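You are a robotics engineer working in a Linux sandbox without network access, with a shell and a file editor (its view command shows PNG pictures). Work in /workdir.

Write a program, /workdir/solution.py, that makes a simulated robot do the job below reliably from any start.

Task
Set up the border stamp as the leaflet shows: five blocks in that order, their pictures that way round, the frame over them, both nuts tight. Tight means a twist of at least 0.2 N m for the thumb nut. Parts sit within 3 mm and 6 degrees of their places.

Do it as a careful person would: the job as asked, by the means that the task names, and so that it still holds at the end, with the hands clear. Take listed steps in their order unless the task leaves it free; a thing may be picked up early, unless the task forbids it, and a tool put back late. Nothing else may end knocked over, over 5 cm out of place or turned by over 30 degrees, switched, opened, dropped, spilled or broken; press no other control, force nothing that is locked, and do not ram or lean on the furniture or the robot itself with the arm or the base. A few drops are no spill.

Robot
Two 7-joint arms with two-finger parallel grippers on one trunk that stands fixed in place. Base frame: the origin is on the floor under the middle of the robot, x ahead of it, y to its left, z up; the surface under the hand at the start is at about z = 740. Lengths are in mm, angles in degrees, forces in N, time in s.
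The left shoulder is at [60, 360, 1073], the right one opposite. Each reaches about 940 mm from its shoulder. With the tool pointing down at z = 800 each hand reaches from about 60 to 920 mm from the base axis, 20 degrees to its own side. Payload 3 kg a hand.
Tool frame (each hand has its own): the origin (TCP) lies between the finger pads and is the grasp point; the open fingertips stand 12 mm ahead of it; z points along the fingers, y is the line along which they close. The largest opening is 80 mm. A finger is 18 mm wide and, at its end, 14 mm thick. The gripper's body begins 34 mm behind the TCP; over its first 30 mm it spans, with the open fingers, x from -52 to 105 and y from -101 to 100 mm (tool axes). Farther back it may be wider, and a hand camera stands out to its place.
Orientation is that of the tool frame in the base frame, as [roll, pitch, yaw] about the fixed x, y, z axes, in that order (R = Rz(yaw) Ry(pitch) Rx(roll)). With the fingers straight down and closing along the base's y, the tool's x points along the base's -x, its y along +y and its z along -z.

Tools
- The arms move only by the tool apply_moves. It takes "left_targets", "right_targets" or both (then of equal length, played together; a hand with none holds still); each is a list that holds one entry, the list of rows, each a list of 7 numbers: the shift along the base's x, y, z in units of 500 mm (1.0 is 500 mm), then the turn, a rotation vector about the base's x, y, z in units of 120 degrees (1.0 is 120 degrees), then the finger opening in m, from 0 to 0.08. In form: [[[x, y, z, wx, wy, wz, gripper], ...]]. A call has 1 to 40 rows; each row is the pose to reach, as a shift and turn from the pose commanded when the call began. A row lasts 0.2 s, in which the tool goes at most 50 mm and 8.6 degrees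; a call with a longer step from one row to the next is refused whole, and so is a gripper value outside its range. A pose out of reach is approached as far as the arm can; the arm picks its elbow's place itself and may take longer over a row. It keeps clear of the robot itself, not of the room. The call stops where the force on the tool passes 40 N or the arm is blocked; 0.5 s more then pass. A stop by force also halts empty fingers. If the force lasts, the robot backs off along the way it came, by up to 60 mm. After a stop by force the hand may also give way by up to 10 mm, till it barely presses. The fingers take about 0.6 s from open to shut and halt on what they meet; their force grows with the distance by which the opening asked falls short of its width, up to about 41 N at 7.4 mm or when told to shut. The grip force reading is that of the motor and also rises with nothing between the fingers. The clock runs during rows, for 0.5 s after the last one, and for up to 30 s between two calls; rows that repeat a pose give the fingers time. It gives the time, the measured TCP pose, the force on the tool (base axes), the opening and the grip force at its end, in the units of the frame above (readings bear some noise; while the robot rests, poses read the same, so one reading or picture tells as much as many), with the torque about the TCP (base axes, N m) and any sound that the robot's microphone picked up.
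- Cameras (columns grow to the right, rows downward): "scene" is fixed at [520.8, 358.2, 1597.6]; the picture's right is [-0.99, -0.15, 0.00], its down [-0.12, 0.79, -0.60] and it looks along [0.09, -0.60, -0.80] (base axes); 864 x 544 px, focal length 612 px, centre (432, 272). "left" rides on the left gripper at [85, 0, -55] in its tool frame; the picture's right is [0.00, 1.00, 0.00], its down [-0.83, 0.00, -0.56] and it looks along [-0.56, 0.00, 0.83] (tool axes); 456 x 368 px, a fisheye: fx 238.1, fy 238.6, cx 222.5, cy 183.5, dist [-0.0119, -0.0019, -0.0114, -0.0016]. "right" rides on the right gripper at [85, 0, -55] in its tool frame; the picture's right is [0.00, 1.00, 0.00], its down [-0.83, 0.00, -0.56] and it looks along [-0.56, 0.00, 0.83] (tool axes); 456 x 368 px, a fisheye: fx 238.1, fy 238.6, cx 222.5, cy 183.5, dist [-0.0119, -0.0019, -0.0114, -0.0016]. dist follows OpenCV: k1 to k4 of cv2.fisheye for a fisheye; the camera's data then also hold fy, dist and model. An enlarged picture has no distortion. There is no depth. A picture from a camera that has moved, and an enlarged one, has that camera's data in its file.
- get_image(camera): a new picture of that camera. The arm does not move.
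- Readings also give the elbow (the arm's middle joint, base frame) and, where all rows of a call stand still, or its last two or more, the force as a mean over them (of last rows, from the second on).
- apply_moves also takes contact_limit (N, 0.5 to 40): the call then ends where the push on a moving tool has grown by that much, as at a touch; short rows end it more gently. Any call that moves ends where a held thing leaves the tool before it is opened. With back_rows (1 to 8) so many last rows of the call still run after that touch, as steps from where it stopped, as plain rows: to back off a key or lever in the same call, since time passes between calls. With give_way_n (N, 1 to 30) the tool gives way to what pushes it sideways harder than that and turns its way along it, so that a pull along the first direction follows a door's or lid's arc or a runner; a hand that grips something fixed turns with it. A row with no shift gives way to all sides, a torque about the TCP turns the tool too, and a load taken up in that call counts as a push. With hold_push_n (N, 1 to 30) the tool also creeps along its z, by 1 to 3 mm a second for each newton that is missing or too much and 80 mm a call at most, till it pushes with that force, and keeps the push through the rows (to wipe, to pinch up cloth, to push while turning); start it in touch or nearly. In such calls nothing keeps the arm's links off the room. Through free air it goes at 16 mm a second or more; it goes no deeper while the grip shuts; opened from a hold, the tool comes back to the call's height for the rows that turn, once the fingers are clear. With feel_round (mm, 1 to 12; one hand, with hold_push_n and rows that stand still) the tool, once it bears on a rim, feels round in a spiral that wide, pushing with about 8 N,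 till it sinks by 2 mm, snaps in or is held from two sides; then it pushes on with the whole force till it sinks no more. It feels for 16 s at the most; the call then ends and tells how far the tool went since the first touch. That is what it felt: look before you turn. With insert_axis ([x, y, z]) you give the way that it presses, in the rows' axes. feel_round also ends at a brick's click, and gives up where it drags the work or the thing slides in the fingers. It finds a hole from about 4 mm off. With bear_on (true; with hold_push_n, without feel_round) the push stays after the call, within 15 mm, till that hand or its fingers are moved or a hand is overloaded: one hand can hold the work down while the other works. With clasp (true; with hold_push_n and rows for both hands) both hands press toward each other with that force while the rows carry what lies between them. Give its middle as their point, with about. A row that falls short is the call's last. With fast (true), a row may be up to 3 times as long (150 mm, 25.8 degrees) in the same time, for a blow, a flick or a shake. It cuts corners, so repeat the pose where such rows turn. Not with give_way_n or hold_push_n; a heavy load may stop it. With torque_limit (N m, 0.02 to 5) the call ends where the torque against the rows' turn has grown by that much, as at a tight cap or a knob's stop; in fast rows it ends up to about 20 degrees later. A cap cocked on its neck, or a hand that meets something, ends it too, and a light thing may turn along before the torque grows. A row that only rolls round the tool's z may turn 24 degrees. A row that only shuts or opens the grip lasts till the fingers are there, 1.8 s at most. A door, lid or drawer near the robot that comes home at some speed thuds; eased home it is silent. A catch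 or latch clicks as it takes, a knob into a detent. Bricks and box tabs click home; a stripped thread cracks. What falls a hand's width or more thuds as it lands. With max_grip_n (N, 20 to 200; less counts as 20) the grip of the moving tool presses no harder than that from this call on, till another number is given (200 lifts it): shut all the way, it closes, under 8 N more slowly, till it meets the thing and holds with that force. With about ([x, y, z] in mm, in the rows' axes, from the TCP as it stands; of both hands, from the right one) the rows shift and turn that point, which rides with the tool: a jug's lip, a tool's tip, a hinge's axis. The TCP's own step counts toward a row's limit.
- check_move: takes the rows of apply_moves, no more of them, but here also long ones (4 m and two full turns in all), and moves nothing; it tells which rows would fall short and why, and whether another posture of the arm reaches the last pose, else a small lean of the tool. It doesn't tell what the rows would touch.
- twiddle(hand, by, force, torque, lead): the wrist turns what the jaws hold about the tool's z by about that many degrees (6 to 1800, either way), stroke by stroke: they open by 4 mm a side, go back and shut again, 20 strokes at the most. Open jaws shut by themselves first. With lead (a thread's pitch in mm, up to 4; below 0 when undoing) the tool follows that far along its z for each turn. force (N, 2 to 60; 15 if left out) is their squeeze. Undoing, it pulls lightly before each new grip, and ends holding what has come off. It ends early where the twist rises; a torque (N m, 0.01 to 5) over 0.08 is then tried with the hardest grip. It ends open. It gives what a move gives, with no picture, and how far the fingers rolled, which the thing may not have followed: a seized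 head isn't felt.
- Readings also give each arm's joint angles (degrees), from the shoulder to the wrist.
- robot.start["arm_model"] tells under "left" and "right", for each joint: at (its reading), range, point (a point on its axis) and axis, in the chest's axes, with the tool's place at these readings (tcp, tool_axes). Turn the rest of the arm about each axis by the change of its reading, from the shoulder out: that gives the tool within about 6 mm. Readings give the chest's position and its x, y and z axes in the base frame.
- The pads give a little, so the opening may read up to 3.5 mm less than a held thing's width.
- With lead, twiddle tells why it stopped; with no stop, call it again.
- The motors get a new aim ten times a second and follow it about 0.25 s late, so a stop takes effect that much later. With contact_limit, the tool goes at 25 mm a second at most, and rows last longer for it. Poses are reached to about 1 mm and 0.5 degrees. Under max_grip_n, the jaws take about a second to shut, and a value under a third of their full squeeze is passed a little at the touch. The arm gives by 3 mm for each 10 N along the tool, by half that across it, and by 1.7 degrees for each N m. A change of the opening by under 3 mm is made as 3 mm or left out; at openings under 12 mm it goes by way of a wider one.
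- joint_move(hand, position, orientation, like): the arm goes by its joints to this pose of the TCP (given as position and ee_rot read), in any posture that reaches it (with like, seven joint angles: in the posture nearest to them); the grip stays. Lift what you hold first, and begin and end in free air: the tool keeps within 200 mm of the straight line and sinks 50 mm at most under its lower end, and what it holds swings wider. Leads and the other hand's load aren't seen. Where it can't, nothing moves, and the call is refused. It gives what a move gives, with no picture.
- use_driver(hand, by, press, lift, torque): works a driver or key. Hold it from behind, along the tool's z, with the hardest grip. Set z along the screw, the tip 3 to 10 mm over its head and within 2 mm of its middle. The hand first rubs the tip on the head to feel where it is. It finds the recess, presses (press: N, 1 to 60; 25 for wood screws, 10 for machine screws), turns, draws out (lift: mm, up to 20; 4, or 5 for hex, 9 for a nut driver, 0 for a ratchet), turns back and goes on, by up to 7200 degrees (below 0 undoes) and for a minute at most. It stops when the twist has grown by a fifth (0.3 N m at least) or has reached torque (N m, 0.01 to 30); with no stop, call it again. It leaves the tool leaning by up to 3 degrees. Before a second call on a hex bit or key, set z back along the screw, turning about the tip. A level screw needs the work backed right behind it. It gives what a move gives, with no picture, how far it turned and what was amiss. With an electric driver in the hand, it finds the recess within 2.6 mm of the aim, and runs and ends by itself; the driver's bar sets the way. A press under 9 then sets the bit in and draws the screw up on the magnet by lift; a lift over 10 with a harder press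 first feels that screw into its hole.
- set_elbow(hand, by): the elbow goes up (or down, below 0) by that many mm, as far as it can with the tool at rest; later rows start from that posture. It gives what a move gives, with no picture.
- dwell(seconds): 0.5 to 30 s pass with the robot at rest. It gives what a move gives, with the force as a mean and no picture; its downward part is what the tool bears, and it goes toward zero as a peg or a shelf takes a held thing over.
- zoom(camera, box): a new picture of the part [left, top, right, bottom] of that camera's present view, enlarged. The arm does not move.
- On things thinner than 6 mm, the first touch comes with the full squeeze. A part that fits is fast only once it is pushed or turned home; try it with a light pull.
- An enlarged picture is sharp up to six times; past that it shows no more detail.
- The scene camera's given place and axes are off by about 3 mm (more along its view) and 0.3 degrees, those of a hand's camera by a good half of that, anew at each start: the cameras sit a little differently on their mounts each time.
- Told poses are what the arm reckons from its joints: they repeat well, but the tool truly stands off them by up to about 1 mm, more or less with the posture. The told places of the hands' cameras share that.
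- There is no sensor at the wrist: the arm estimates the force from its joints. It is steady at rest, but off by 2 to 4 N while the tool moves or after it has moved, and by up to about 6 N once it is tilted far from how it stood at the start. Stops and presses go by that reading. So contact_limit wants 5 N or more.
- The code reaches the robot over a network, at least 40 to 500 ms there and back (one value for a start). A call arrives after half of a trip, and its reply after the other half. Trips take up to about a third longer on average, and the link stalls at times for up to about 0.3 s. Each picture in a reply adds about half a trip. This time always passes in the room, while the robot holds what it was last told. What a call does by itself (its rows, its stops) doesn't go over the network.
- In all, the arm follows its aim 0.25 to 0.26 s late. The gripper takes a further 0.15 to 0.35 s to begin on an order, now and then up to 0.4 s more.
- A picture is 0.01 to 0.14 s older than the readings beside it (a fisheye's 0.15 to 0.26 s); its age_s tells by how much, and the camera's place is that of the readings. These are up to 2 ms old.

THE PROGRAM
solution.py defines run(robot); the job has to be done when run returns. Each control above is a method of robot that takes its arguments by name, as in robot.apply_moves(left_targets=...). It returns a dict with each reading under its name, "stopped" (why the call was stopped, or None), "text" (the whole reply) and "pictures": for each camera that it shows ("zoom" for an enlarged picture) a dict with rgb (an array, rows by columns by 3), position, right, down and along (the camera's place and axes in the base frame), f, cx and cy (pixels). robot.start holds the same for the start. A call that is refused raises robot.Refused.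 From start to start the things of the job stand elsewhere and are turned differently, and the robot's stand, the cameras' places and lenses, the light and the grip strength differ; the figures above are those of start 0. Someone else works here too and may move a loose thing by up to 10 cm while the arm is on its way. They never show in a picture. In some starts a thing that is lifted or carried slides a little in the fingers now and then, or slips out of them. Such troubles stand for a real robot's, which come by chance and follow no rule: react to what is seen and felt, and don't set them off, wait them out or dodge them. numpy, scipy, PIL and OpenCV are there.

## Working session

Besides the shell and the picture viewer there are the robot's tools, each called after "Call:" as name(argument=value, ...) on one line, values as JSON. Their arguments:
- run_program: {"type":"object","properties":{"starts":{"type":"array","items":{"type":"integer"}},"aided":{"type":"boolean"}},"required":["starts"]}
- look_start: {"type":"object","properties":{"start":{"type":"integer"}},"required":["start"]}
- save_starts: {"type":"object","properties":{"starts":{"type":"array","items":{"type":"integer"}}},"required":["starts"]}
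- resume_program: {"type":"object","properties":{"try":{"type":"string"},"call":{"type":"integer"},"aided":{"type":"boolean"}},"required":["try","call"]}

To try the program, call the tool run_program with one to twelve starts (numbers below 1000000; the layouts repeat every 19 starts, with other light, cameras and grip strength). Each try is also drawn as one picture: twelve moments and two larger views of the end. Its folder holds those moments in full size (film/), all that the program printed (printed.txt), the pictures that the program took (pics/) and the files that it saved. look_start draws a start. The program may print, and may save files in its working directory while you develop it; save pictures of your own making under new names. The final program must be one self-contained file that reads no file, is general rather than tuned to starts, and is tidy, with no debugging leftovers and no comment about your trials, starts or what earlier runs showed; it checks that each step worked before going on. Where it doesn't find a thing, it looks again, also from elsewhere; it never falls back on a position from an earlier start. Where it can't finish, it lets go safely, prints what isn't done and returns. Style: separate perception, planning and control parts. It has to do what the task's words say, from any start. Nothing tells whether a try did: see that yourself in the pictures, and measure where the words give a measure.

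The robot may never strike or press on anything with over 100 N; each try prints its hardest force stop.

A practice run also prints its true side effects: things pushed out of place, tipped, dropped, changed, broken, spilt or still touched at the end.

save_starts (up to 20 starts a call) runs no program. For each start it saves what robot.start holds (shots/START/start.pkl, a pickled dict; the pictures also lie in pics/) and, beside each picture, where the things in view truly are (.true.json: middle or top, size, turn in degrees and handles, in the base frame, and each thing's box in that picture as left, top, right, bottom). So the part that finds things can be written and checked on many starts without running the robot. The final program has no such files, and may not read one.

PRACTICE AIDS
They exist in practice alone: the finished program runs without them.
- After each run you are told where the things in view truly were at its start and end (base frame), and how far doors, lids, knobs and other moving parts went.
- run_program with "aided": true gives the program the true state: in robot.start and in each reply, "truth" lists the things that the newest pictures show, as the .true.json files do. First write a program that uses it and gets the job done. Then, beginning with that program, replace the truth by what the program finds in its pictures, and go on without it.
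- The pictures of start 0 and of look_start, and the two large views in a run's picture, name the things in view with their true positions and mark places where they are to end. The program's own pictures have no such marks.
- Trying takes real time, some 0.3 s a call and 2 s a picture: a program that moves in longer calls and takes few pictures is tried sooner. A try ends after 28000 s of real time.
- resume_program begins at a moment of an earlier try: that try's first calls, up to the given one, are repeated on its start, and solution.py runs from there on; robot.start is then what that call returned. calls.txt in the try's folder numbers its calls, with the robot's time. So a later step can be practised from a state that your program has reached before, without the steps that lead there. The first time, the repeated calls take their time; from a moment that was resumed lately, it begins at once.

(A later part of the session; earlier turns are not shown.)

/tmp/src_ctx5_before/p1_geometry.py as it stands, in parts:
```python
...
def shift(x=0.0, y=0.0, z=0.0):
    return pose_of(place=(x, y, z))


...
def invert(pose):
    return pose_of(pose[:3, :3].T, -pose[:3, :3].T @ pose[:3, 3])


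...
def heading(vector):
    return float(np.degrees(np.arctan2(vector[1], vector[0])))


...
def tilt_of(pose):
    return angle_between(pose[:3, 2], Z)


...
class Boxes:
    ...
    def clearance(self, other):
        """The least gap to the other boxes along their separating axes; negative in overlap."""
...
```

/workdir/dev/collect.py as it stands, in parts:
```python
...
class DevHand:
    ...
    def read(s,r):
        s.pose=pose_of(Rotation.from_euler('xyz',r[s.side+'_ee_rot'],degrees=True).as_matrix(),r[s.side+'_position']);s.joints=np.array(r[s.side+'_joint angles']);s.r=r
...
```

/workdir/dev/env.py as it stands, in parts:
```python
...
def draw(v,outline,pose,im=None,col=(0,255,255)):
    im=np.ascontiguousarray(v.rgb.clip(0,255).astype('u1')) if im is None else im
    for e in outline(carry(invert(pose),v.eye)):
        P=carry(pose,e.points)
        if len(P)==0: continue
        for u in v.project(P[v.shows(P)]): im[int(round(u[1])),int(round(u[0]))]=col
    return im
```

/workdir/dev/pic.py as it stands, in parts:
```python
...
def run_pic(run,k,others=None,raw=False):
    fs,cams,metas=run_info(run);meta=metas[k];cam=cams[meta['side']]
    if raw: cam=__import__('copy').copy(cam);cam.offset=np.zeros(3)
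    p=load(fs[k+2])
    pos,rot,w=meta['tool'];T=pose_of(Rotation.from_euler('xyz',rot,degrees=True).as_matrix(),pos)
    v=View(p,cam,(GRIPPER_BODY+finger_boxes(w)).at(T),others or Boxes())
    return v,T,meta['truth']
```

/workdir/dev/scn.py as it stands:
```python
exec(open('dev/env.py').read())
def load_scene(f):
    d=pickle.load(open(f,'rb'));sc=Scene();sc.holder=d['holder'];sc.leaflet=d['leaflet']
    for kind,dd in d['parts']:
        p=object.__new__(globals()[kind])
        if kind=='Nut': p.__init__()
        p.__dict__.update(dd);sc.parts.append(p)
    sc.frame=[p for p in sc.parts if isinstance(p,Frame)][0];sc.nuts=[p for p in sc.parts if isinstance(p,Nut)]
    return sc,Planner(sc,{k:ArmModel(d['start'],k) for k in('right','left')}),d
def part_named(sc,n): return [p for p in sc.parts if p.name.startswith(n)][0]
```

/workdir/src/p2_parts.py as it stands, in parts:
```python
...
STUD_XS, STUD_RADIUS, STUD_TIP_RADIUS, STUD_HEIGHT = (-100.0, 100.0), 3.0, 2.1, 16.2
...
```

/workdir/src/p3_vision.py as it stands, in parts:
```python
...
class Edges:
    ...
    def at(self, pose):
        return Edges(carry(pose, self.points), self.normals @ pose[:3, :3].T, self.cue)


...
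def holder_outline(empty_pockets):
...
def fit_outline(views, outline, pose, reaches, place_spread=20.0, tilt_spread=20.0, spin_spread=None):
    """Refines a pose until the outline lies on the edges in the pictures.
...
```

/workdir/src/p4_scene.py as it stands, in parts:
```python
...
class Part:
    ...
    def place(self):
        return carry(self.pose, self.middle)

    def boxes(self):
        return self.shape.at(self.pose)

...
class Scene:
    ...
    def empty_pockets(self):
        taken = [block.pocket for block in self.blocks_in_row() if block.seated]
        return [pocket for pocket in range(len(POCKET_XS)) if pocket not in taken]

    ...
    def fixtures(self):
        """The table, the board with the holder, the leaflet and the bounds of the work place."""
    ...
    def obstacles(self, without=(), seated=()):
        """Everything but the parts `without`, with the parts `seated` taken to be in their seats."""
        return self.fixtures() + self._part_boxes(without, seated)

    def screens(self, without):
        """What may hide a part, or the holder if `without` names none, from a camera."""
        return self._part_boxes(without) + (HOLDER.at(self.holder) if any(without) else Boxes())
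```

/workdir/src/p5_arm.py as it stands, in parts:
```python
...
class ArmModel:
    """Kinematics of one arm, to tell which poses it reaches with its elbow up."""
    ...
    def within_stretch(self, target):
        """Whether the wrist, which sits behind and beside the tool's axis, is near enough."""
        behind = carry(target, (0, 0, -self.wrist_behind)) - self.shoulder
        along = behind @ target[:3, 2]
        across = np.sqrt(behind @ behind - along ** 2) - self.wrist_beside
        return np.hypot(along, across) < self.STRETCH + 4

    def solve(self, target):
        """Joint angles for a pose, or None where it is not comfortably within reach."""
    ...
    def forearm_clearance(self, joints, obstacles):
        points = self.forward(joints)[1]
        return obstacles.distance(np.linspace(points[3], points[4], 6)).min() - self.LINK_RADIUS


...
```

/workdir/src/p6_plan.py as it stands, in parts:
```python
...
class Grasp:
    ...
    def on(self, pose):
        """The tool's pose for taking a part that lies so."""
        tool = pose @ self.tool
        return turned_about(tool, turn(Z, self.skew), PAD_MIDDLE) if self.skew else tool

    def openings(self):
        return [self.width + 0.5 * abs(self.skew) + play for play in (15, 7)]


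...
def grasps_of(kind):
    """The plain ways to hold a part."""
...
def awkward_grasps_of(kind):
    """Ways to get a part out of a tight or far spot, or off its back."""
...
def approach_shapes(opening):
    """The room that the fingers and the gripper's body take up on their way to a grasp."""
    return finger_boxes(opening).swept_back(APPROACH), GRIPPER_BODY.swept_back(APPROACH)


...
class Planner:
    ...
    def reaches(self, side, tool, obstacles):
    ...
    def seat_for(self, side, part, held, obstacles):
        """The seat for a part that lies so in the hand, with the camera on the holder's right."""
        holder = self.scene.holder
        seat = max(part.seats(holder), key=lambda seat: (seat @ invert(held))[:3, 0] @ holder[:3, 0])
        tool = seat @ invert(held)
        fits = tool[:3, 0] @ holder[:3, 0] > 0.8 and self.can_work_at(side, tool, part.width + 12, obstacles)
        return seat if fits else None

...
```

```bash
cd /workdir && sed -n 330,720p src/p3_vision.py
```

```text
                    points.append(rim[free])
                    normals.append(line.normals[free])
        return [Edges(np.concatenate(points), np.concatenate(normals), colour)]
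    return outline


def holder_outline(empty_pockets):
    def outline(eye):
        edges = [line_edges((-70, side * 22, 0), (70, side * 22, 0), side * Y, eye, "bright")
                 for side in (-1, 1)]
        for pocket in empty_pockets:
            edges += rectangle_edges(POCKET_XS[pocket], POCKET_SIZE, 0, eye, "bright", hole=True)
        for x in STUD_XS:
            edges += cylinder_edges(x * X, STUD_RADIUS, STUD_HEIGHT - 1, eye, "grey")
            foot = circle_edges(x * X, STUD_RADIUS, eye, "grey", 24)
            edges.append(foot.only(unit(foot.points - x * X) @ unit((eye - x * X) * (1, 1, 0)) > 0.2))
        return edges
    return outline


def stud_outline(eye):
    """A stud, with the origin in the middle of its tip."""
    return (cylinder_edges(-11 * Z, STUD_RADIUS, 11, eye, None, 0.4)
            + [circle_edges(0 * Z, STUD_TIP_RADIUS, eye, "bright", 40)])


def frame_outline(eye):
    top = FRAME_SIZE[2]
    return (rectangle_edges(0, FRAME_SIZE, top, eye, "bright", corner=5)
            + rectangle_edges(0, FRAME_WINDOW, top, eye, "bright", hole=True)
            + [circle_edges((x, 0, top), FRAME_HOLE_RADIUS, eye, "bright", 24, hole=True) for x in STUD_XS])


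def nut_brass_outline(eye):
    """The ring in a nut's top or the hole in its boss, and the boss where the wheel does not hide it."""
    rise = unit(eye - NUT_HEIGHT / 2 * Z)[2]
    edges = cylinder_edges(-0.5 * Z, BOSS_RADIUS, BOSS_HEIGHT + 1, eye, "warm", 0.5) if abs(rise) < 0.8 else []
    for height, outward in ((0.0, -Z), (BOSS_HEIGHT, Z)):
        rim = circle_edges(height * Z, BOSS_RADIUS, eye, "warm", 60)
        radial, sight = unit(rim.points - height * Z), eye - rim.points
        rim.normals = sight_normals(rim.points, np.cross(Z, radial), radial + outward, eye)
        edges.append(rim.only(((radial * sight).sum(1) > 0) != (sight @ outward > 0)))
    edges = [part.only(~NUT_WHEEL.hide(eye, part.points)) for part in edges]
    if abs(rise) > 0.25:
        edges.append(circle_edges((rise > 0) * NUT_HEIGHT * Z, NUT_RING[0], eye, "bright", 40, hole=True))
    if rise > 0.25:
        edges.append(circle_edges(NUT_HEIGHT * Z, NUT_RING[1], eye, "bright", 60))
    return edges


def nut_outline(eye):
    """The brass, the wheel's fluted rims as far as they show, and its sides."""
    angles, pitch = np.linspace(0, 360, 120, endpoint=False), 360 / NUT_FLUTES
    off_flute = wrap(angles * NUT_FLUTES) / NUT_FLUTES / (0.277 * pitch)
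    radii = NUT_RADIUS - NUT_FLUTE_DEPTH * np.maximum(1 - off_flute ** 2, 0)
    rim = radii[:, None] * np.c_[np.cos(np.radians(angles)), np.sin(np.radians(angles)), 0 * angles]
    tangents = np.roll(rim, -1, axis=0) - np.roll(rim, 1, axis=0)
    edges = nut_brass_outline(eye)
    for height, outward in ((BOSS_HEIGHT, -1), (NUT_HEIGHT, 1)):
        points = rim + height * Z
        seen = ((eye[2] - height) * outward > 0) | ((unit(rim) * unit(eye - points)).sum(1) > 0.25)
        normals = sight_normals(points, tangents, unit(rim) + 0.01 * outward * Z, eye)
        edges.append(Edges(points, normals, None).only(seen))
    if abs(unit(eye)[2]) < 0.7:
        edges += cylinder_edges(BOSS_HEIGHT * Z, NUT_RADIUS - 0.15, NUT_HEIGHT - BOSS_HEIGHT, eye, None, 0.5)
    return edges


def leaflet_outline(eye):
    half = LEAFLET_SIZE[0] / 2
    edges = [line_edges((5 - half, 0, 0), (half - 5, 0, 0), -Y, eye, "pale", 6)]
    return edges + [line_edges((side * half, 4, 0), (side * half, 110, 0), side * X, eye, "pale", 3)
                    for side in (-1, 1)]


def find_edges(view, edges, reach):
    """How far along its normal each edge point is seen (NaN where it is not seen)."""
    step = 0.7 * view.pixel_size(edges.points.mean(0))
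    count = int(max(reach / step, 3)) + 4
    offsets = np.arange(-count, count + 1) * step
    lines = edges.points[:, None] + offsets[:, None] * edges.normals[:, None]
    contrast = np.linalg.norm(np.gradient(view.sample(view.rgb, lines), axis=1), axis=2)[:, 3:-3]
    fall = np.ones_like(contrast)
    if edges.cue:
        cue = view.sample(view.cue(edges.cue), lines)
        fall = np.clip(cue[:, :-6] - cue[:, 6:], 0, 1)
    offsets = offsets[3:-3]
    best = (contrast * fall * np.exp(-0.7 * (offsets / offsets[-1]) ** 2))[:, 1:-1].argmax(1) + 1
    rows = np.arange(len(best))
    before, peak, after = (contrast[rows, best + k] for k in (-1, 0, 1))
    fine = np.clip((after - before) / np.maximum(2 * (2 * peak - before - after), 1e-6), -1, 1)
    return np.where((fall[rows, best] > 0.3) & (peak > 1.0), offsets[best] + fine * step, np.nan)


def fit_outline(views, outline, pose, reaches, place_spread=20.0, tilt_spread=20.0, spin_spread=None):
    """Refines a pose until the outline lies on the edges in the pictures.

    The spreads tell how far the fit may stray from the given pose where the edges say little:
    by a shift, by a tilt and by a spin about the vertical, which is like the tilt if not given.
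    """
    first, support = pose, 0.0
    lever = np.radians(1.0)
    spreads = [place_spread] * 3 + [tilt_spread] * 2 + [spin_spread or tilt_spread]
    stiffness = np.diag(np.array(spreads, float) ** -2)
    for reach in reaches:
        slopes, gaps, pixels = [], [], []
        for view in views:
            for edges in outline(carry(invert(pose), view.eye)):
                edges = edges.at(pose)
                edges = edges.only(view.shows(edges.points))
                if len(edges.points):
                    gaps.append(find_edges(view, edges, reach))
                    slopes.append(np.c_[edges.normals, lever * np.cross(edges.points - pose[:3, 3], edges.normals)])
                    pixels.append(np.full(len(edges.points), view.pixel_size(edges.points.mean(0))))
        if not gaps:
            return Fit(pose, 0.0)
        slopes, gaps, pixels = (np.concatenate(parts) for parts in (slopes, gaps, pixels))
        found, gaps = np.isfinite(gaps), np.nan_to_num(gaps)
        strayed = np.r_[pose[:3, 3] - first[:3, 3], rotation_vector(pose[:3, :3] @ first[:3, :3].T)]
        change = np.zeros(6)
        for scale in (1.0, 0.5, 0.25, 0.15, 0.15):
            misfit = (gaps - slopes @ change) / np.maximum(scale * reach, 0.6 * pixels)
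            weights = found / (1 + misfit ** 2) / (2 * pixels + 0.2 * reach) ** 2
            change = np.linalg.solve((slopes.T * weights) @ slopes + stiffness,
                                     (slopes.T * weights) @ gaps - stiffness @ strayed)
        support = float(np.mean(found & (np.abs(gaps - slopes @ change) < 0.25 + pixels)))
        pose = shift(*change[:3]) @ turned_in_place(pose, turn(unit(change[3:]), np.linalg.norm(change[3:])))
    return Fit(pose, support if found.sum() >= 25 else 0.0)


def fit_in_fingers(view, outline, tool, expected, pitches, turn_spread):
    """Fits a part that is held between the pads, where it may have slid and pitched."""
    def fit_from(pose, reaches):
        return fit_outline([view], outline, pose, reaches, 3.0, turn_spread)

    def merit(fit):
        distance, angle = pose_gap(fit.pose, expected)
        return fit.support - 0.003 * distance - 0.006 * angle

    fit = fit_from(expected, (3, 2, 1, 0.5, 0.5))
    if fit.support > 0.92:
        return fit
    across = unit(np.cross(Y, carry(invert(tool), view.eye)))
    starts = [tool @ shift(*offset * across) @ turn(Y, pitch) @ invert(tool) @ expected
              for offset in range(-12, 13, 4) for pitch in pitches]
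    slid = max((fit_from(start, (3, 2, 1, 0.5)) for start in starts), key=merit)
    slid = fit_from(slid.pose, (1, 0.5, 0.5))
    return slid if merit(slid) > merit(fit) + 0.02 else fit


def locate_frame(views):
    """The frame's pose, on its rests, on the table or on the holder; None if it is not seen."""
    best = None
    for height in TABLE_Z + np.array(FRAME_LEVELS):
        guess = spot_frame(views, height)
        if guess is not None:
            fit = fit_outline(views, frame_outline, guess, (9, 6, 4, 3, 2, 1, 0.5, 0.5))
            best = fit if fit.support > (0.7 if best is None else best.support) else best
            if fit.support > 0.9:
                break
    return best


def camera_offset(views, fits, known=None):
    """Where the camera truly sits, in its own axes, and the holder's place; None if the views disagree.

    A camera that is off its told place sees the holder shifted, and the shift turns with it.
    """
    slopes = [np.c_[np.eye(3), -view.axes] / 0.5 for view in views]
    values = [fit.pose[:3, 3] / 0.5 for fit in fits]
    spreads = np.array([100.0, 100.0, 0.2, 3.0, 3.0, 3.0] if known is None else [0.3] * 3 + [3.0] * 3)
    expected = np.r_[fits[0].pose[:2, 3] if known is None else known[:2], HOLDER_Z, 0.0, 0.0, 0.0]
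    solution = np.linalg.lstsq(np.vstack(slopes + [np.diag(1 / spreads)]),
                               np.concatenate(values + [expected / spreads]), rcond=None)[0]
    misfit = np.abs(np.vstack(slopes) @ solution - np.concatenate(values)).max() * 0.5
    return (solution[3:], solution[:3]) if misfit < 2.0 else None


def spread_directions(count):
    heights = 1 - 2 * (np.arange(count) + 0.5) / count
    angles = np.arange(count) * np.pi * (3 - np.sqrt(5))
    return np.c_[np.sqrt(1 - heights ** 2)[:, None] * np.c_[np.cos(angles), np.sin(angles)], heights]


BLOCK_TURNS = np.array([(swing(Z, axis) @ turn(Z, spin))[:3, :3]
                        for axis in spread_directions(260) for spin in range(0, 180, 12)])


def block_blob(view, colour, near):
    """The patch of this colour that best fits a block near a place, or None."""
    size = view.pixel_size(near)
    mask = ndimage.binary_opening(view.cue(colour) > 0, iterations=max(1, int(0.6 / size)))
    patches = blobs(ndimage.binary_closing(mask, iterations=max(1, int(1.0 / size))), 200 / size ** 2)
    return min(patches, key=lambda patch: np.linalg.norm(middle_of(patch) - view.project(near)), default=None)


def block_guesses(view, blob, near, count):
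    """Poses whose convex silhouette is most like the patch's, all well apart."""
    border = cv2.convexHull(np.argwhere(blob)[:, ::-1].astype(np.float32))[:, 0]
    frame = swing(Z, view.rays(middle_of(blob)))[:3, :3]
    rays, distance = view.rays(border) @ frame, np.linalg.norm(near - view.eye)
    angles = np.linspace(0, 2 * np.pi, 32, endpoint=False)
    sides = np.c_[np.cos(angles), np.sin(angles)]
    seen = (distance * rays[:, :2] / rays[:, 2:] @ sides.T).max(0) - BLOCK_ROUNDING
    core = Boxes(BLOCK.poses, BLOCK.halves - BLOCK_ROUNDING).corners().reshape(-1, 3) - BLOCK_MIDDLE
    corners = core @ BLOCK_TURNS.swapaxes(1, 2) @ frame
    widths = (corners[..., :2] / (1 + corners[..., 2:] / distance) @ sides.T).max(1)
    shifts = (seen - widths) @ sides / 16
    scales = np.clip(seen.mean() / widths.mean(1), 0.9, 1.12)
    misfit = np.abs(seen - shifts @ sides.T - scales[:, None] * widths).mean(1)
    guesses = []
    while len(guesses) < count:
        k = misfit.argmin()
        middle = view.eye + frame @ np.r_[shifts[k], distance] / scales[k]
        guesses.append(pose_of(BLOCK_TURNS[k], middle - BLOCK_TURNS[k] @ BLOCK_MIDDLE))
        alike = (BLOCK_TURNS[:, :, 2] @ BLOCK_TURNS[k, :, 2] > 0.93) & (
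            np.abs(BLOCK_TURNS[:, :, 0] @ BLOCK_TURNS[k, :, 0]) > 0.9)
        misfit[alike] = np.inf
    return guesses


def block_mismatch(view, colour, pose):
    """The area in mm2 over which a picture disagrees with the block at this pose."""
    middle = carry(pose, BLOCK_MIDDLE)
    steps = np.arange(-30, 30, 0.6)
    grid = plane_grid(pose_of(swing(Z, middle - view.eye)[:3, :3], middle), steps, steps)
    points = grid.reshape(-1, 3)
    coloured = view.sample(view.cue(colour), grid).ravel() > 0
    wrong = Boxes(BLOCK.poses, BLOCK.halves - 0.2).at(pose).hide(view.eye, points, -np.inf) != coloured
    if carry(invert(pose), view.eye)[2] > BLOCK_TOP:
        relief, core = (Boxes.spanning((-half, half, -half, half, BLOCK_TOP, BLOCK_TOP + 1.4)).at(pose)
                        .hide(view.eye, points, -np.inf) for half in (8.5, 2.0))
        wrong = np.where(core, coloured, wrong & ~relief)
    return float((wrong & view.shows(points)).sum() * 0.36)


def locate_block(views, colour, near):
    """The block's pose in any attitude, up to a half turn about its axis; None if it is not seen."""
    best, least = None, np.inf
    for view in views:
        blob = block_blob(view, colour, near)
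        for guess in block_guesses(view, blob, near, 8) if blob is not None else ():
            fit = fit_outline(views, block_outline(colour), guess, (4, 3, 2, 1, 0.5))
            cost = np.mean([block_mismatch(seen, colour, fit.pose) for seen in views])
            cost += 100 * (1 - fit.support)
            if cost < least:
                best, least = fit, cost
    return best if least < 130 and best.support > 0.6 else None


def brass_rings(view, near):
    """Ellipses of bright rings round dark holes that have the size of a nut's, nearest first."""
    width = 2 * NUT_RING[1] / view.pixel_size(near)
    rings = []
    for level in np.geomspace(30, 235, 14):
        mask = (view.rgb[..., 0] > level).astype(np.uint8)
        contours, links = cv2.findContours(mask, cv2.RETR_CCOMP, cv2.CHAIN_APPROX_NONE)
        for hole, (*_, parent) in zip(contours, links[0] if contours else ()):
            if parent < 0 or len(hole) < 12:
                continue
            outer, inner = cv2.fitEllipse(contours[parent]), cv2.fitEllipse(hole)
            filled = cv2.contourArea(contours[parent]) / max(np.pi / 4 * np.prod(outer[1]), 1e-6)
            if (0.7 < outer[1][1] / width < 1.5 and 0.55 < inner[1][1] / outer[1][1] < 0.85
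                    and np.hypot(*np.subtract(outer[0], inner[0])) < 0.08 * width and abs(filled - 1) < 0.04):
                rings.append((np.array(outer[0]), (np.array(outer[1]) + inner[1]) / 2, outer[2]))
    return sorted(rings, key=lambda ring: np.linalg.norm(ring[0] - view.project(near)))


def nut_guesses(view, ring):
    """The two poses of a nut whose ring would look like this ellipse."""
    centre, (narrow, wide), angle = ring
    along = wide / 2 * np.array([-np.sin(np.radians(angle)), np.cos(np.radians(angle))])
    ray, ends = view.rays(centre), view.rays([centre - along, centre + along])
    face = view.eye + ray * sum(NUT_RING) / np.linalg.norm(ends[1] - ends[0])
    lean = np.degrees(np.arccos(narrow / wide))
    return [shift(*face) @ turn(unit(ends[1] - ends[0]), side * lean) @ swing(Z, -ray) @ shift(z=-NUT_HEIGHT)
            for side in (-1, 1)]


def boss_guesses(view, near):
    """Poses of a nut, in all attitudes, whose boss would be the patch of brass nearest to a place."""
    size = view.pixel_size(near)
    mask = ndimage.binary_opening(view.cue("warm") > 2, iterations=max(1, int(0.4 / size)))
    patches = [patch for patch in blobs(mask, 20 / size ** 2) if patch.sum() * size ** 2 < 260]
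    for patch in sorted(patches, key=lambda patch: np.linalg.norm(middle_of(patch) - view.project(near)))[:1]:
        boss, ray = view.on_level(middle_of(patch), near[2]), view.rays(middle_of(patch))
        yield from (shift(*boss) @ swing(Z, axis) @ shift(z=-BOSS_HEIGHT / 2)
                    for axis in spread_directions(60) if axis @ ray > -0.4)


def wheel_covers_ground(view, pose):
    """Whether the picture shows something other than the ground where a nut's wheel would be."""
    angles = np.linspace(0, 2 * np.pi, 24, endpoint=False)
    inside = carry(pose, np.c_[10 * np.cos(angles), 10 * np.sin(angles), np.full(24, 9.0)])
    return np.mean(view.sample(view.cue("ground"), inside[None]) < 0.5) > 0.6


def refine_nut(views, pose, place_spread=20.0, tilt_spread=20.0):
    """Fits the brass first, and then the whole outline at each turn of the flutes."""
    spreads = place_spread, tilt_spread, 20.0
    pose = fit_outline(views, nut_brass_outline, pose, (3, 2, 1, 0.5), *spreads).pose
    return max((fit_outline(views, nut_outline, pose @ turn(Z, spin), (1.5, 1, 0.7, 0.5, 0.4), *spreads)
                for spin in np.arange(4) * 90 / NUT_FLUTES), key=lambda fit: fit.support)


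def locate_nut(views, near):
    """The nut's pose in any attitude; None if it is not seen."""
    fits = [refine_nut(views, guess) for view in views
            for ring in brass_rings(view, near)[:1] for guess in nut_guesses(view, ring)]
    if not any(fit.support > 0.8 for fit in fits):
        rough = [fit_outline(views, nut_outline, guess, (4, 3, 2, 1)) for guess in boss_guesses(views[-1], near)
                 if wheel_covers_ground(views[-1], guess)]
        fits += [refine_nut(views, fit.pose) for fit in sorted(rough, key=lambda fit: -fit.support)[:4]]
    return max((fit for fit in fits if fit.support > 0.6 and wheel_covers_ground(views[-1], fit.pose)),
               key=lambda fit: fit.support, default=None)


# ======================================================================================
# Perception: the leaflet and the blocks' pictures
# ======================================================================================

MOTIF_STEPS = np.linspace(-0.5, 0.5, 48) * BLOCK_WIDTH
MOTIF_INNER = (slice(4, -4),) * 2


def face_colour(patch):
    """The colour of a block's face round its picture."""
    rim = np.maximum(*np.abs(np.meshgrid(MOTIF_STEPS, MOTIF_STEPS)))
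    return np.median(patch[(rim > 7.0) & (rim < 8.8)], axis=0)


def motif_of(patch):
    """From 0 on a face's colour to 1 on its dark picture."""
    face = face_colour(patch)
    tint = face - face.mean()
    return np.clip(1 - patch @ tint / max(face @ tint, 1e-6), 0, 1).astype(np.float32)


def colour_name(rgb):
    def distance(name):
        hue, saturation, _ = COLOURS[name]
        return np.hypot(*(chroma(rgb) - saturation * np.array([np.cos(np.radians(hue)), np.sin(np.radians(hue))])))
    return min(COLOURS, key=distance)


def read_row(view, leaflet):
    """The top view's five (colour, picture) from left to right; None if it can't be read."""
    step = 0.25
    xs, ys = (np.arange(-reach, reach, step) + middle for reach, middle in zip((75, 45), LEAFLET_TOP_VIEW))
    grid = plane_grid(leaflet, xs, ys)
    sheet = view.sample(view.rgb, grid)
    sheet /= np.median(sheet[view.covers(grid)], axis=0)
    ink = ((sheet.min(2) < 0.42) | (np.ptp(sheet, axis=2) > 0.2)) & view.covers(grid)
    for blob in blobs(ndimage.binary_opening(ndimage.binary_closing(ink, iterations=2), iterations=4), 500 / step ** 2):
        (column, row), sides, angle = cv2.minAreaRect(np.argwhere(blob)[:, ::-1].astype(np.float32))
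        if not (5.2 < max(sides) / min(sides) < 6.5 and blob.sum() > 0.88 * np.prod(sides)):
            continue
        scale = max(sides) * step / (FRAME_WINDOW[0] + 0.8)
        window = leaflet @ shift(xs[0] + column * step, ys[0] + row * step) @ turn(Z, wrap(4 * angle) / 4)
        grey = view.sample(view.rgb, plane_grid(window, scale * POCKET_XS, scale * np.array([-16, 16])))
        faces = [view.sample(view.rgb, plane_grid(window, scale * (x + MOTIF_STEPS), scale * MOTIF_STEPS))
                 * grey.mean() / grey.mean((0, 1)) for x in POCKET_XS]
        row = [(colour_name(face_colour(face)), motif_of(face)) for face in faces]
        if len(dict(row)) == len(row):
            return row
    return None


def likeness(motif, seen):
    return float(cv2.matchTemplate(motif * np.pad(np.ones((42, 42), np.float32), 3), seen[MOTIF_INNER],
                                   cv2.TM_CCOEFF_NORMED).max())


def lopsidedness(motif):
    """How much a half turn changes a picture."""
    return likeness(motif, motif) - likeness(motif[::-1, ::-1], motif)


def way_round(view, pose, motif):
    """Above zero if the block's picture lies as the motif does, below zero if it is reversed."""
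    eye = carry(invert(pose), view.eye) - BLOCK_TOP * Z
    grid = plane_grid(pose @ shift(z=BLOCK_TOP + BLOCK_RELIEF), MOTIF_STEPS, MOTIF_STEPS)
    if unit(eye)[2] < 0.4 or not view.shows(grid[8:-7:8, 8:-7:8].reshape(-1, 3)).all():
        return 0.0
    seen = motif_of(view.sample(view.rgb, grid))
    wall = BLOCK_RELIEF * eye[1::-1] / eye[2] * len(MOTIF_STEPS) / BLOCK_WIDTH
    upright, reverse = (likeness(np.max([ndimage.shift(picture, wall * part, order=1) for part in (0, 0.5, 1)], axis=0),
                                 seen) for picture in (motif, motif[::-1, ::-1]))
    return upright - reverse
```

```bash
cd /workdir && cat dev/env.py dev/pic.py; ls runs/026_start12/*.pkl runs/026_start2/*.pkl | tr '\n' ' '; cat dev/t_plan.py
```

```text
import sys,pickle,time,glob
exec(''.join(open(p).read() for p in sorted(glob.glob('src/p*.py'))))
np.set_printoptions(suppress=True,linewidth=200,precision=2)
def mkview(p,T,off=(0,0,0),w=80): return View(p,np.array(off,float),(GRIPPER_BODY+finger_boxes(w)).at(T))
def draw(v,outline,pose,im=None,col=(0,255,255)):
    im=np.ascontiguousarray(v.rgb.clip(0,255).astype('u1')) if im is None else im
    for e in outline(carry(invert(pose),v.eye)):
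        P=carry(pose,e.points)
        if len(P)==0: continue
        for u in v.project(P[v.shows(P)]): im[int(round(u[1])),int(round(u[0]))]=col
    return im
exec(open('dev/scn.py').read())
from dev.util import load
from functools import lru_cache
@lru_cache(None)
def run_info(run):
    fs=sorted(glob.glob(f'{run}/pics/*.png'));cams={s:Camera(load([f for f in fs[:3] if s in f][0])) for s in('right','left')}
    ds=sorted(glob.glob(f'{run}/scene_*.pkl'),key=lambda f:int('0'+''.join(c for c in f.split('scene_')[-1] if c.isdigit())))
    if ds:
        for s,o in pickle.load(open(ds[-1],'rb'))['offsets'].items(): cams[s].offset=o
    return fs,cams,{m['k']:m for m in pickle.load(open(f'{run}/meta.pkl','rb'))}
def run_pic(run,k,others=None,raw=False):
    fs,cams,metas=run_info(run);meta=metas[k];cam=cams[meta['side']]
    if raw: cam=__import__('copy').copy(cam);cam.offset=np.zeros(3)
    p=load(fs[k+2])
    pos,rot,w=meta['tool'];T=pose_of(Rotation.from_euler('xyz',rot,degrees=True).as_matrix(),pos)
    v=View(p,cam,(GRIPPER_BODY+finger_boxes(w)).at(T),others or Boxes())
    return v,T,meta['truth']
runs/026_start12/meta.pkl runs/026_start12/scene_138.pkl runs/026_start12/scene_242.pkl runs/026_start12/scene_survey.pkl runs/026_start2/meta.pkl runs/026_start2/scene_211.pkl runs/026_start2/scene_250.pkl runs/026_start2/scene_286.pkl runs/026_start2/scene_321.pkl runs/026_start2/scene_356.pkl runs/026_start2/scene_375.pkl runs/026_start2/scene_506.pkl runs/026_start2/scene_511.pkl runs/026_start2/scene_517.pkl runs/026_start2/scene_522.pkl runs/026_start2/scene_527.pkl runs/026_start2/scene_533.pkl runs/026_start2/scene_538.pkl runs/026_start2/scene_543.pkl runs/026_start2/scene_548.pkl runs/026_start2/scene_553.pkl runs/026_start2/scene_559.pkl runs/026_start2/scene_564.pkl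 runs/026_start2/scene_569.pkl runs/026_start2/scene_574.pkl runs/026_start2/scene_survey.pkl exec(open('dev/env.py').read())
import json
ROW=['orange','yellow','pink','blue','red']
def truth(s):
    th={}
    for f in glob.glob(f'shots/{s}/pics/*.true.json'):
        for t in json.load(open(f))['things']:
            if not any(o['name']==t['name'] and np.linalg.norm(np.subtract(o['centre'],t['centre']))<10 for o in th.values()): th[len(th)]=t
    return list(th.values())
def make(s,sign=1):
    start=pickle.load(open(f'shots/{s}/start.pkl','rb'));th=truth(s)
    sc=Scene();fr=[t for t in th if 'clamp' in t['name']][0]['centre']
    sc.holder=shift(fr[0]+82,fr[1],HOLDER_Z)@turn(Z,-90)
    V=[View(start['pictures']['scene'])]
    L=spot_leaflet(V)
    sc.leaflet=L
    mot=np.zeros((48,48),'f4');mot[10:20,10:38]=1;mot[20:38,20:28]=1
    nuts=0
    for t in sorted(th,key=lambda t:-t['centre'][1]):
        c=np.array(t['centre']);R=turn(Z,t.get('yaw',0))
        if t.get('tilt'): R=R@turn(X if t['tilt'] in(98,) else Y,sign*t['tilt'])
        if 'block' in t['name']:
            col=t['name'].split()[0]
            p=Block(col,None if col in('yellow','green') else mot,ROW.index(col) if col in ROW else None);p.oriented=True
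            p.pose=shift(*c)@R@shift(z=-19.6)
        elif 'nut' in t['name']:
            p=Nut(f'nut{nuts}',nuts);nuts+=1;p.pose=shift(*c)@R@shift(z=-7)
        elif 'clamp' in t['name']:
            p=Frame();p.pose=shift(*c)@R@shift(z=-2.5)
        else: continue
        sc.parts.append(p)
    sc.parts.sort(key=lambda p:(0,p.pocket) if isinstance(p,Block) and p.seat is not None else (1,0) if isinstance(p,Frame) else (2,0) if isinstance(p,Nut) else (3,0))
    return sc,Planner(sc,{k:ArmModel(start,k) for k in('right','left')})
def desc(st,part):
    tool=part.pose@st.grasp.tool
    s=f"{st.side[0]} lean{lean_of(tool):.0f} o{st.opening:.0f}"
    if st.rest is not None: s+=f" -> {carry(st.rest,part.middle)[:2].round()} tilt{tilt_of(st.rest):.0f}"
    return s
def do(pl,part,out,aside=False):
    t0=time.time()
    st=pl.step_aside(part) if aside else pl.next_step(part)
    dt=time.time()-t0
    if st is None: out.append(f'{part.name[:6]} NONE({dt:.0f}s)');return None
    if st.rest is not None or st.side!='right' or dt>2: out.append(f'{part.name[:6]} {desc(st,part)}'+(f' ({dt:.0f}s)' if dt>2 else ''))
    if st.rest is None: part.pose=pl.scene.holder@part.seat;part.seated=True
    else:
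        best=min(part.attitudes,key=lambda a:abs(tilt_of(a)-tilt_of(st.rest)))
        part.pose=part.settled(st.rest)
    return st
if __name__=='__main__':
  for s in map(int,sys.argv[1:]):
    for sign in (1,-1):
        sc,pl=make(s,sign);out=[];t0=time.time()
        todo=[p for p in sc.parts if p.seat is not None]
        if sign<0 and all(tilt_of(p.pose)<3 for p in todo): continue
        for k,p in enumerate(todo):
            if k and pl.would_be_shut_in(p,todo[:k]) and pl.can_take(p,sc.obstacles(without=[p])): out.append('early');do(pl,p,out,True)
        for p in todo:
            for n in range(5):
                st=do(pl,p,out)
                if st is None:
                    o=pl.neighbour_in_the_way(p)
                    if o is None or do(pl,o,out,True) is None: out.append('STUCK');break
                elif p.seated: break
        print(s,sign,'L',None if sc.leaflet is None else sc.leaflet[:2,3].round(),f'{time.time()-t0:.0f}s',' | '.join(out),flush=True)
```

```bash
cd /workdir && cat > /tmp/t3.py <<'E'
exec(open('dev/pic.py').read())
import collections
sc,pl,d=load_scene('runs/026_start12/scene_242.pkl')
fr=sc.frame;print(fr.pose.round(3),tilt_of(fr.pose),sc.holder[:3,3])
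obs=sc.obstacles(without=[fr])
for side in('right','left'):
  for g in [g for g in grasps_of(Frame) if g.seats][:20:1]:
    tool=g.on(fr.pose);f,b=approach_shapes(59)
    print(side,g.tool[:3,3].round(1),round(heading(tool[:3,0])),round(f.at(tool).clearance(obs),1),round(b.at(tool).clearance(obs),1),pl.reaches(side,tool,obs),pl.seat_for(side,fr,invert(g.tool),sc.fixtures()) is not None) if abs(g.tool[0,3])<1 else 0
print(sorted(glob.glob('runs/*/scene_survey.pkl')))
sc,pl,d=load_scene('runs/026_start2/scene_506.pkl')
nut=sc.nuts[1];obs=sc.obstacles(without=[nut]);pose=nut.pose;print(nut.place,sc.leaflet[:3,3])
c=collections.Counter();best=[]
for g in grasps_of(Nut)+awkward_grasps_of(Nut):
        _, closing, pointing = pose[2, :3] @ g.tool[:3, :3]
        lean = np.degrees(np.arccos(np.clip(-pointing,-1, 1.0)))
        tool=g.on(pose)
        if lean>=60: c['lean']+=1;continue
        if abs(closing)>=.5: c['closing']+=1;continue
        if not pl.arms['right'].within_stretch(tool): c['stretch']+=1;continue
        f,b=approach_shapes(g.openings()[1])
        sf=f.at(tool).clearance(obs);sb=b.at(tool).clearance(obs)
        best.append((round(min(sf-2.4,sb-6),1),round(sf,1),round(sb,1),round(lean),tool[:3,0].round(1),tool[:3,2].round(1),pl.reaches('right',tool,obs)))
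best.sort(key=lambda b:-b[0]);print(c);[print('  ',b) for b in best[:8]];[print(' r',b) for b in [b for b in best if b[-1]][:6]]
E
python3 /tmp/t3.py
```

```text
[[   0.34    0.94   -0.04  463.19]
 [  -0.94    0.34   -0.01 -246.62]
 [   0.      0.04    1.    739.92]
 [   0.      0.      0.      1.  ]] 2.2806683151233273 [ 648.2  -247.54  792.8 ]
right [ 0.   0.  12.7] 110 0.9 36.0 False True
right [ 0.  0. 14.] 110 2.2 37.3 False True
right [ 0.   0.  12.7] -70 0.9 36.0 False True
right [ 0.  0. 14.] -70 2.2 37.3 False True
left [ 0.   0.  12.7] 110 0.9 36.0 True False
left [ 0.  0. 14.] 110 2.2 37.3 True False
left [ 0.   0.  12.7] -70 0.9 36.0 True False
left [ 0.  0. 14.] -70 2.2 37.3 True False
['runs/018_start0/scene_survey.pkl', 'runs/019_start0/scene_survey.pkl', 'runs/019_start10/scene_survey.pkl', 'runs/019_start16/scene_survey.pkl', 'runs/019_start18/scene_survey.pkl', 'runs/019_start3/scene_survey.pkl', 'runs/019_start4/scene_survey.pkl', 'runs/021_start1/scene_survey.pkl', 'runs/021_start10/scene_survey.pkl', 'runs/021_start12/scene_survey.pkl', 'runs/021_start13/scene_survey.pkl', 'runs/021_start14/scene_survey.pkl', 'runs/021_start15/scene_survey.pkl', 'runs/021_start16/scene_survey.pkl', 'runs/021_start17/scene_survey.pkl', 'runs/021_start18/scene_survey.pkl', 'runs/021_start4/scene_survey.pkl', 'runs/021_start5/scene_survey.pkl', 'runs/026_start1/scene_survey.pkl', 'runs/026_start10/scene_survey.pkl', 'runs/026_start11/scene_survey.pkl', 'runs/026_start12/scene_survey.pkl', 'runs/026_start15/scene_survey.pkl', 'runs/026_start16/scene_survey.pkl', 'runs/026_start17/scene_survey.pkl', 'runs/026_start2/scene_survey.pkl', 'runs/026_start6/scene_survey.pkl', 'runs/026_start7/scene_survey.pkl', 'runs/026_start8/scene_survey.pkl', 'runs/026_start9/scene_survey.pkl']
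[ 833.36 -252.21  746.3 ] [ 901.44 -171.78  743.59]
Counter({'lean': 1062, 'stretch': 192})
   (-0.6, 1.8, 24.5, 0, array([-0.8, -0.6,  0. ]), array([-0., -0., -1.]), True)
   (-0.6, 1.8, 6.2, 0, array([ 0.6, -0.8,  0. ]), array([-0., -0., -1.]), True)
   (-0.6, 1.8, 9.1, 0, array([ 0.8,  0.6, -0. ]), array([-0., -0., -1.]), False)
   (-0.6, 1.8, 6.2, 0, array([-0.6,  0.8, -0. ]), array([-0., -0., -1.]), True)
   (-0.6, 1.8, 8.7, 0, array([-0.9,  0.3, -0. ]), array([-0., -0., -1.]), True)
   (-0.6, 1.8, 8.7, 0, array([-1. , -0.2,  0. ]), array([-0., -0., -1.]), True)
   (-2.0, 1.8, 4.0, 0, array([ 0.9, -0.3,  0. ]), array([-0., -0., -1.]), True)
   (-2.1, 0.3, 17.4, 10, array([-0.8, -0.6, -0.2]), array([ 0.1,  0.1, -1. ]), True)
 r (-0.6, 1.8, 24.5, 0, array([-0.8, -0.6,  0. ]), array([-0., -0., -1.]), True)
 r (-0.6, 1.8, 6.2, 0, array([ 0.6, -0.8,  0. ]), array([-0., -0., -1.]), True)
 r (-0.6, 1.8, 6.2, 0, array([-0.6,  0.8, -0. ]), array([-0., -0., -1.]), True)
 r (-0.6, 1.8, 8.7, 0, array([-0.9,  0.3, -0. ]), array([-0., -0., -1.]), True)
 r (-0.6, 1.8, 8.7, 0, array([-1. , -0.2,  0. ]), array([-0., -0., -1.]), True)
 r (-2.0, 1.8, 4.0, 0, array([ 0.9, -0.3,  0. ]), array([-0., -0., -1.]), True)
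```

```bash
cd /workdir && cat > /tmp/t3.py <<'E'
exec(open('dev/pic.py').read())
sc,pl,d=load_scene('runs/026_start12/scene_242.pkl')
fr=sc.frame;arm=pl.arms['right'];obs=sc.obstacles(without=[fr])
ArmModel.JOINT_MARGIN=np.zeros(7)
for g in [g for g in grasps_of(Frame) if g.seats and abs(g.tool[0,3])<1][::2]:
    tool=g.on(fr.pose)
    for p in (tool,tool@shift(z=-50),shift(z=55)@tool):
        j=arm.solve(p);print(round(heading(tool[:3,0])),None if j is None else (j.round(),round(arm.forearm_clearance(j,obs))))
# holder and stud fits
ims=[]
for run,k,dump in (('runs/026_start2',58,211),('runs/026_start1',62,None),('runs/026_start16',97,372)):
    sc,pl,d=load_scene(f'{run}/scene_{dump or 233}.pkl')
    if run.endswith('16'):
        nut=sc.nuts[0] if np.linalg.norm(sc.nuts[0].place[:2]-sc.holder[:2,3])<110 and not sc.nuts[0].seated else sc.nuts[1]
        v,T,tr=run_pic(run,k,nut.boxes());tip=sc.holder@shift(nut.seat[0,3],0,STUD_HEIGHT)
        for reaches, spread in (((2, 1, 0.5, 0.4), 1.0), ((5, 3, 2, 1, 0.5, 0.4), 3.0)):
            f=fit_outline([v],stud_outline,tip,reaches,spread,.1);print(f.support,(f.pose-tip)[:3,3])
        ims.append(draw(v,stud_outline,f.pose))
    else:
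        v,T,tr=run_pic(run,k,sc.screens([None]));o=holder_outline(sc.empty_pockets())
        f=fit_outline([v],o,sc.holder,(2,1,.5,.5),2,.2,20);print(f.support,(f.pose-sc.holder)[:3,3],heading(f.pose[:3,0]))
        ims.append(draw(v,o,f.pose))
cv2.imwrite('tmp.png',np.hstack(ims)[...,::-1])
E
python3 /tmp/t3.py; grep -n "STEP frame\|see frame" runs/026_start12/out.txt | cut -c1-140
```

```text
110 (array([ 16.,  24.,   0., 151.,   1.,   3.,  86.]), 156)
110 (array([ 16.,  13.,   0., 154.,   0.,  11.,  86.]), 206)
110 (array([ 16.,  13.,   0., 153.,   0.,  12.,  86.]), 211)
-70 (array([ 16.,  24.,   0., 151.,   1.,   3., -94.]), 156)
-70 (array([ 16.,  13.,   0., 154.,   0.,  11., -94.]), 206)
-70 (array([ 16.,  13.,   0., 153.,   0.,  12., -94.]), 211)
0.56 [ 0.09 -0.18  0.05] -89.91877033485342
0.5575221238938053 [-0.31  0.2  -0.62] -89.82544385976671
0.5952380952380952 [1.27 0.04 0.26]
0.5833333333333334 [ 1.28 -0.44  0.79]
14:[33 p16 t56]  see frame 1 l1.00 [ 566. -248.  759.] err[ 0.3  1.2 -0. ] yaw-0 tilt1/0 
22:[47 p23 t78] STEP frame right lean1 w44 skew0 open59 rest[ 463. -247.  742.] tilt0
23:[49 p24 t86]  see frame 1 r1.00 [ 566. -248.  759.] err[0.4 1.2 0.2] yaw-0 tilt1/0 
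46:[121 p39 t192]  see frame 1 r1.00 [ 463. -247.  742.] err[ 0.1  1.3 -0.6] yaw-0 tilt2/0 
92:[244 p69 t378]  see frame 1 r1.00 [ 463. -247.  742.] err[ 0.4  1.2 -0.7] yaw-0 tilt1/0 
93:[244 p69 t378] STEP frame left lean1 w44 skew0 open59 rest[ 463. -247.  742.] tilt0
94:[247 p70 t385]  see frame 1 r1.00 [ 464. -247.  742.] err[ 1.4  1.4 -0.9] yaw-0 tilt0/0 
99:[267 p73 t418]  see frame 1 r1.00 [ 462. -248.  742.] err[-0.3  1.3 -1. ] yaw-1 tilt1/0 
100:[267 p73 t418] STEP frame left lean1 w44 skew0 open59 rest[ 463. -247.  742.] tilt0
101:[270 p74 t426]  see frame 1 r1.00 [ 463. -247.  742.] err[ 0.9  1.6 -1.2] yaw-0 tilt0/0 
106:[290 p77 t459]  see frame 1 r1.00 [ 462. -248.  743.] err[ 0.3  1.2 -0.5] yaw-0 tilt1/0 
107:[290 p77 t459] STEP frame left lean1 w44 skew0 open59 rest[ 463. -247.  742.] tilt0
108:[293 p78 t466]  see frame 1 r1.00 [ 464. -248.  742.] err[ 1.6  1.3 -0.9] yaw0 tilt0/0 
113:[313 p81 t499]  see frame 1 r1.00 [ 462. -248.  743.] err[ 0.3  1.3 -0.5] yaw-1 tilt1/0 
114:[313 p81 t499] STEP frame left lean1 w44 skew0 open59 rest[ 463. -247.  742.] tilt0
115:[316 p82 t507]  see frame 1 r1.00 [ 463. -248.  742.] err[ 1.1  1.1 -0.7] yaw-0 tilt0/0 
120:[335 p85 t538]  see frame 1 r1.00 [ 462. -248.  742.] err[ 0.   0.8 -0.9] yaw0 tilt0/0 
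121:[335 p85 t538] STEP frame right lean0 w44 skew0 open59 seat
122:[337 p86 t541]  see frame 1 r1.00 [ 462. -248.  742.] err[ 0.   0.6 -0.8] yaw0 tilt0/0 
129:[362 p91 t582]  see frame 1 r1.00 [ 649. -248.  795.] err[-0.5  1.2  0.4] yaw0 tilt0/0 
131:[364 p92 t586]  see frame 1 r0.91 [ 649. -248.  796.] err[-0.4  1.2  0.6] yaw-0 tilt0/0 
191:[524 p132 t1094]  see frame 1 r0.95 [ 650. -249.  796.] err[-0.1  0.3  0.6] yaw-0 tilt0/0 
```

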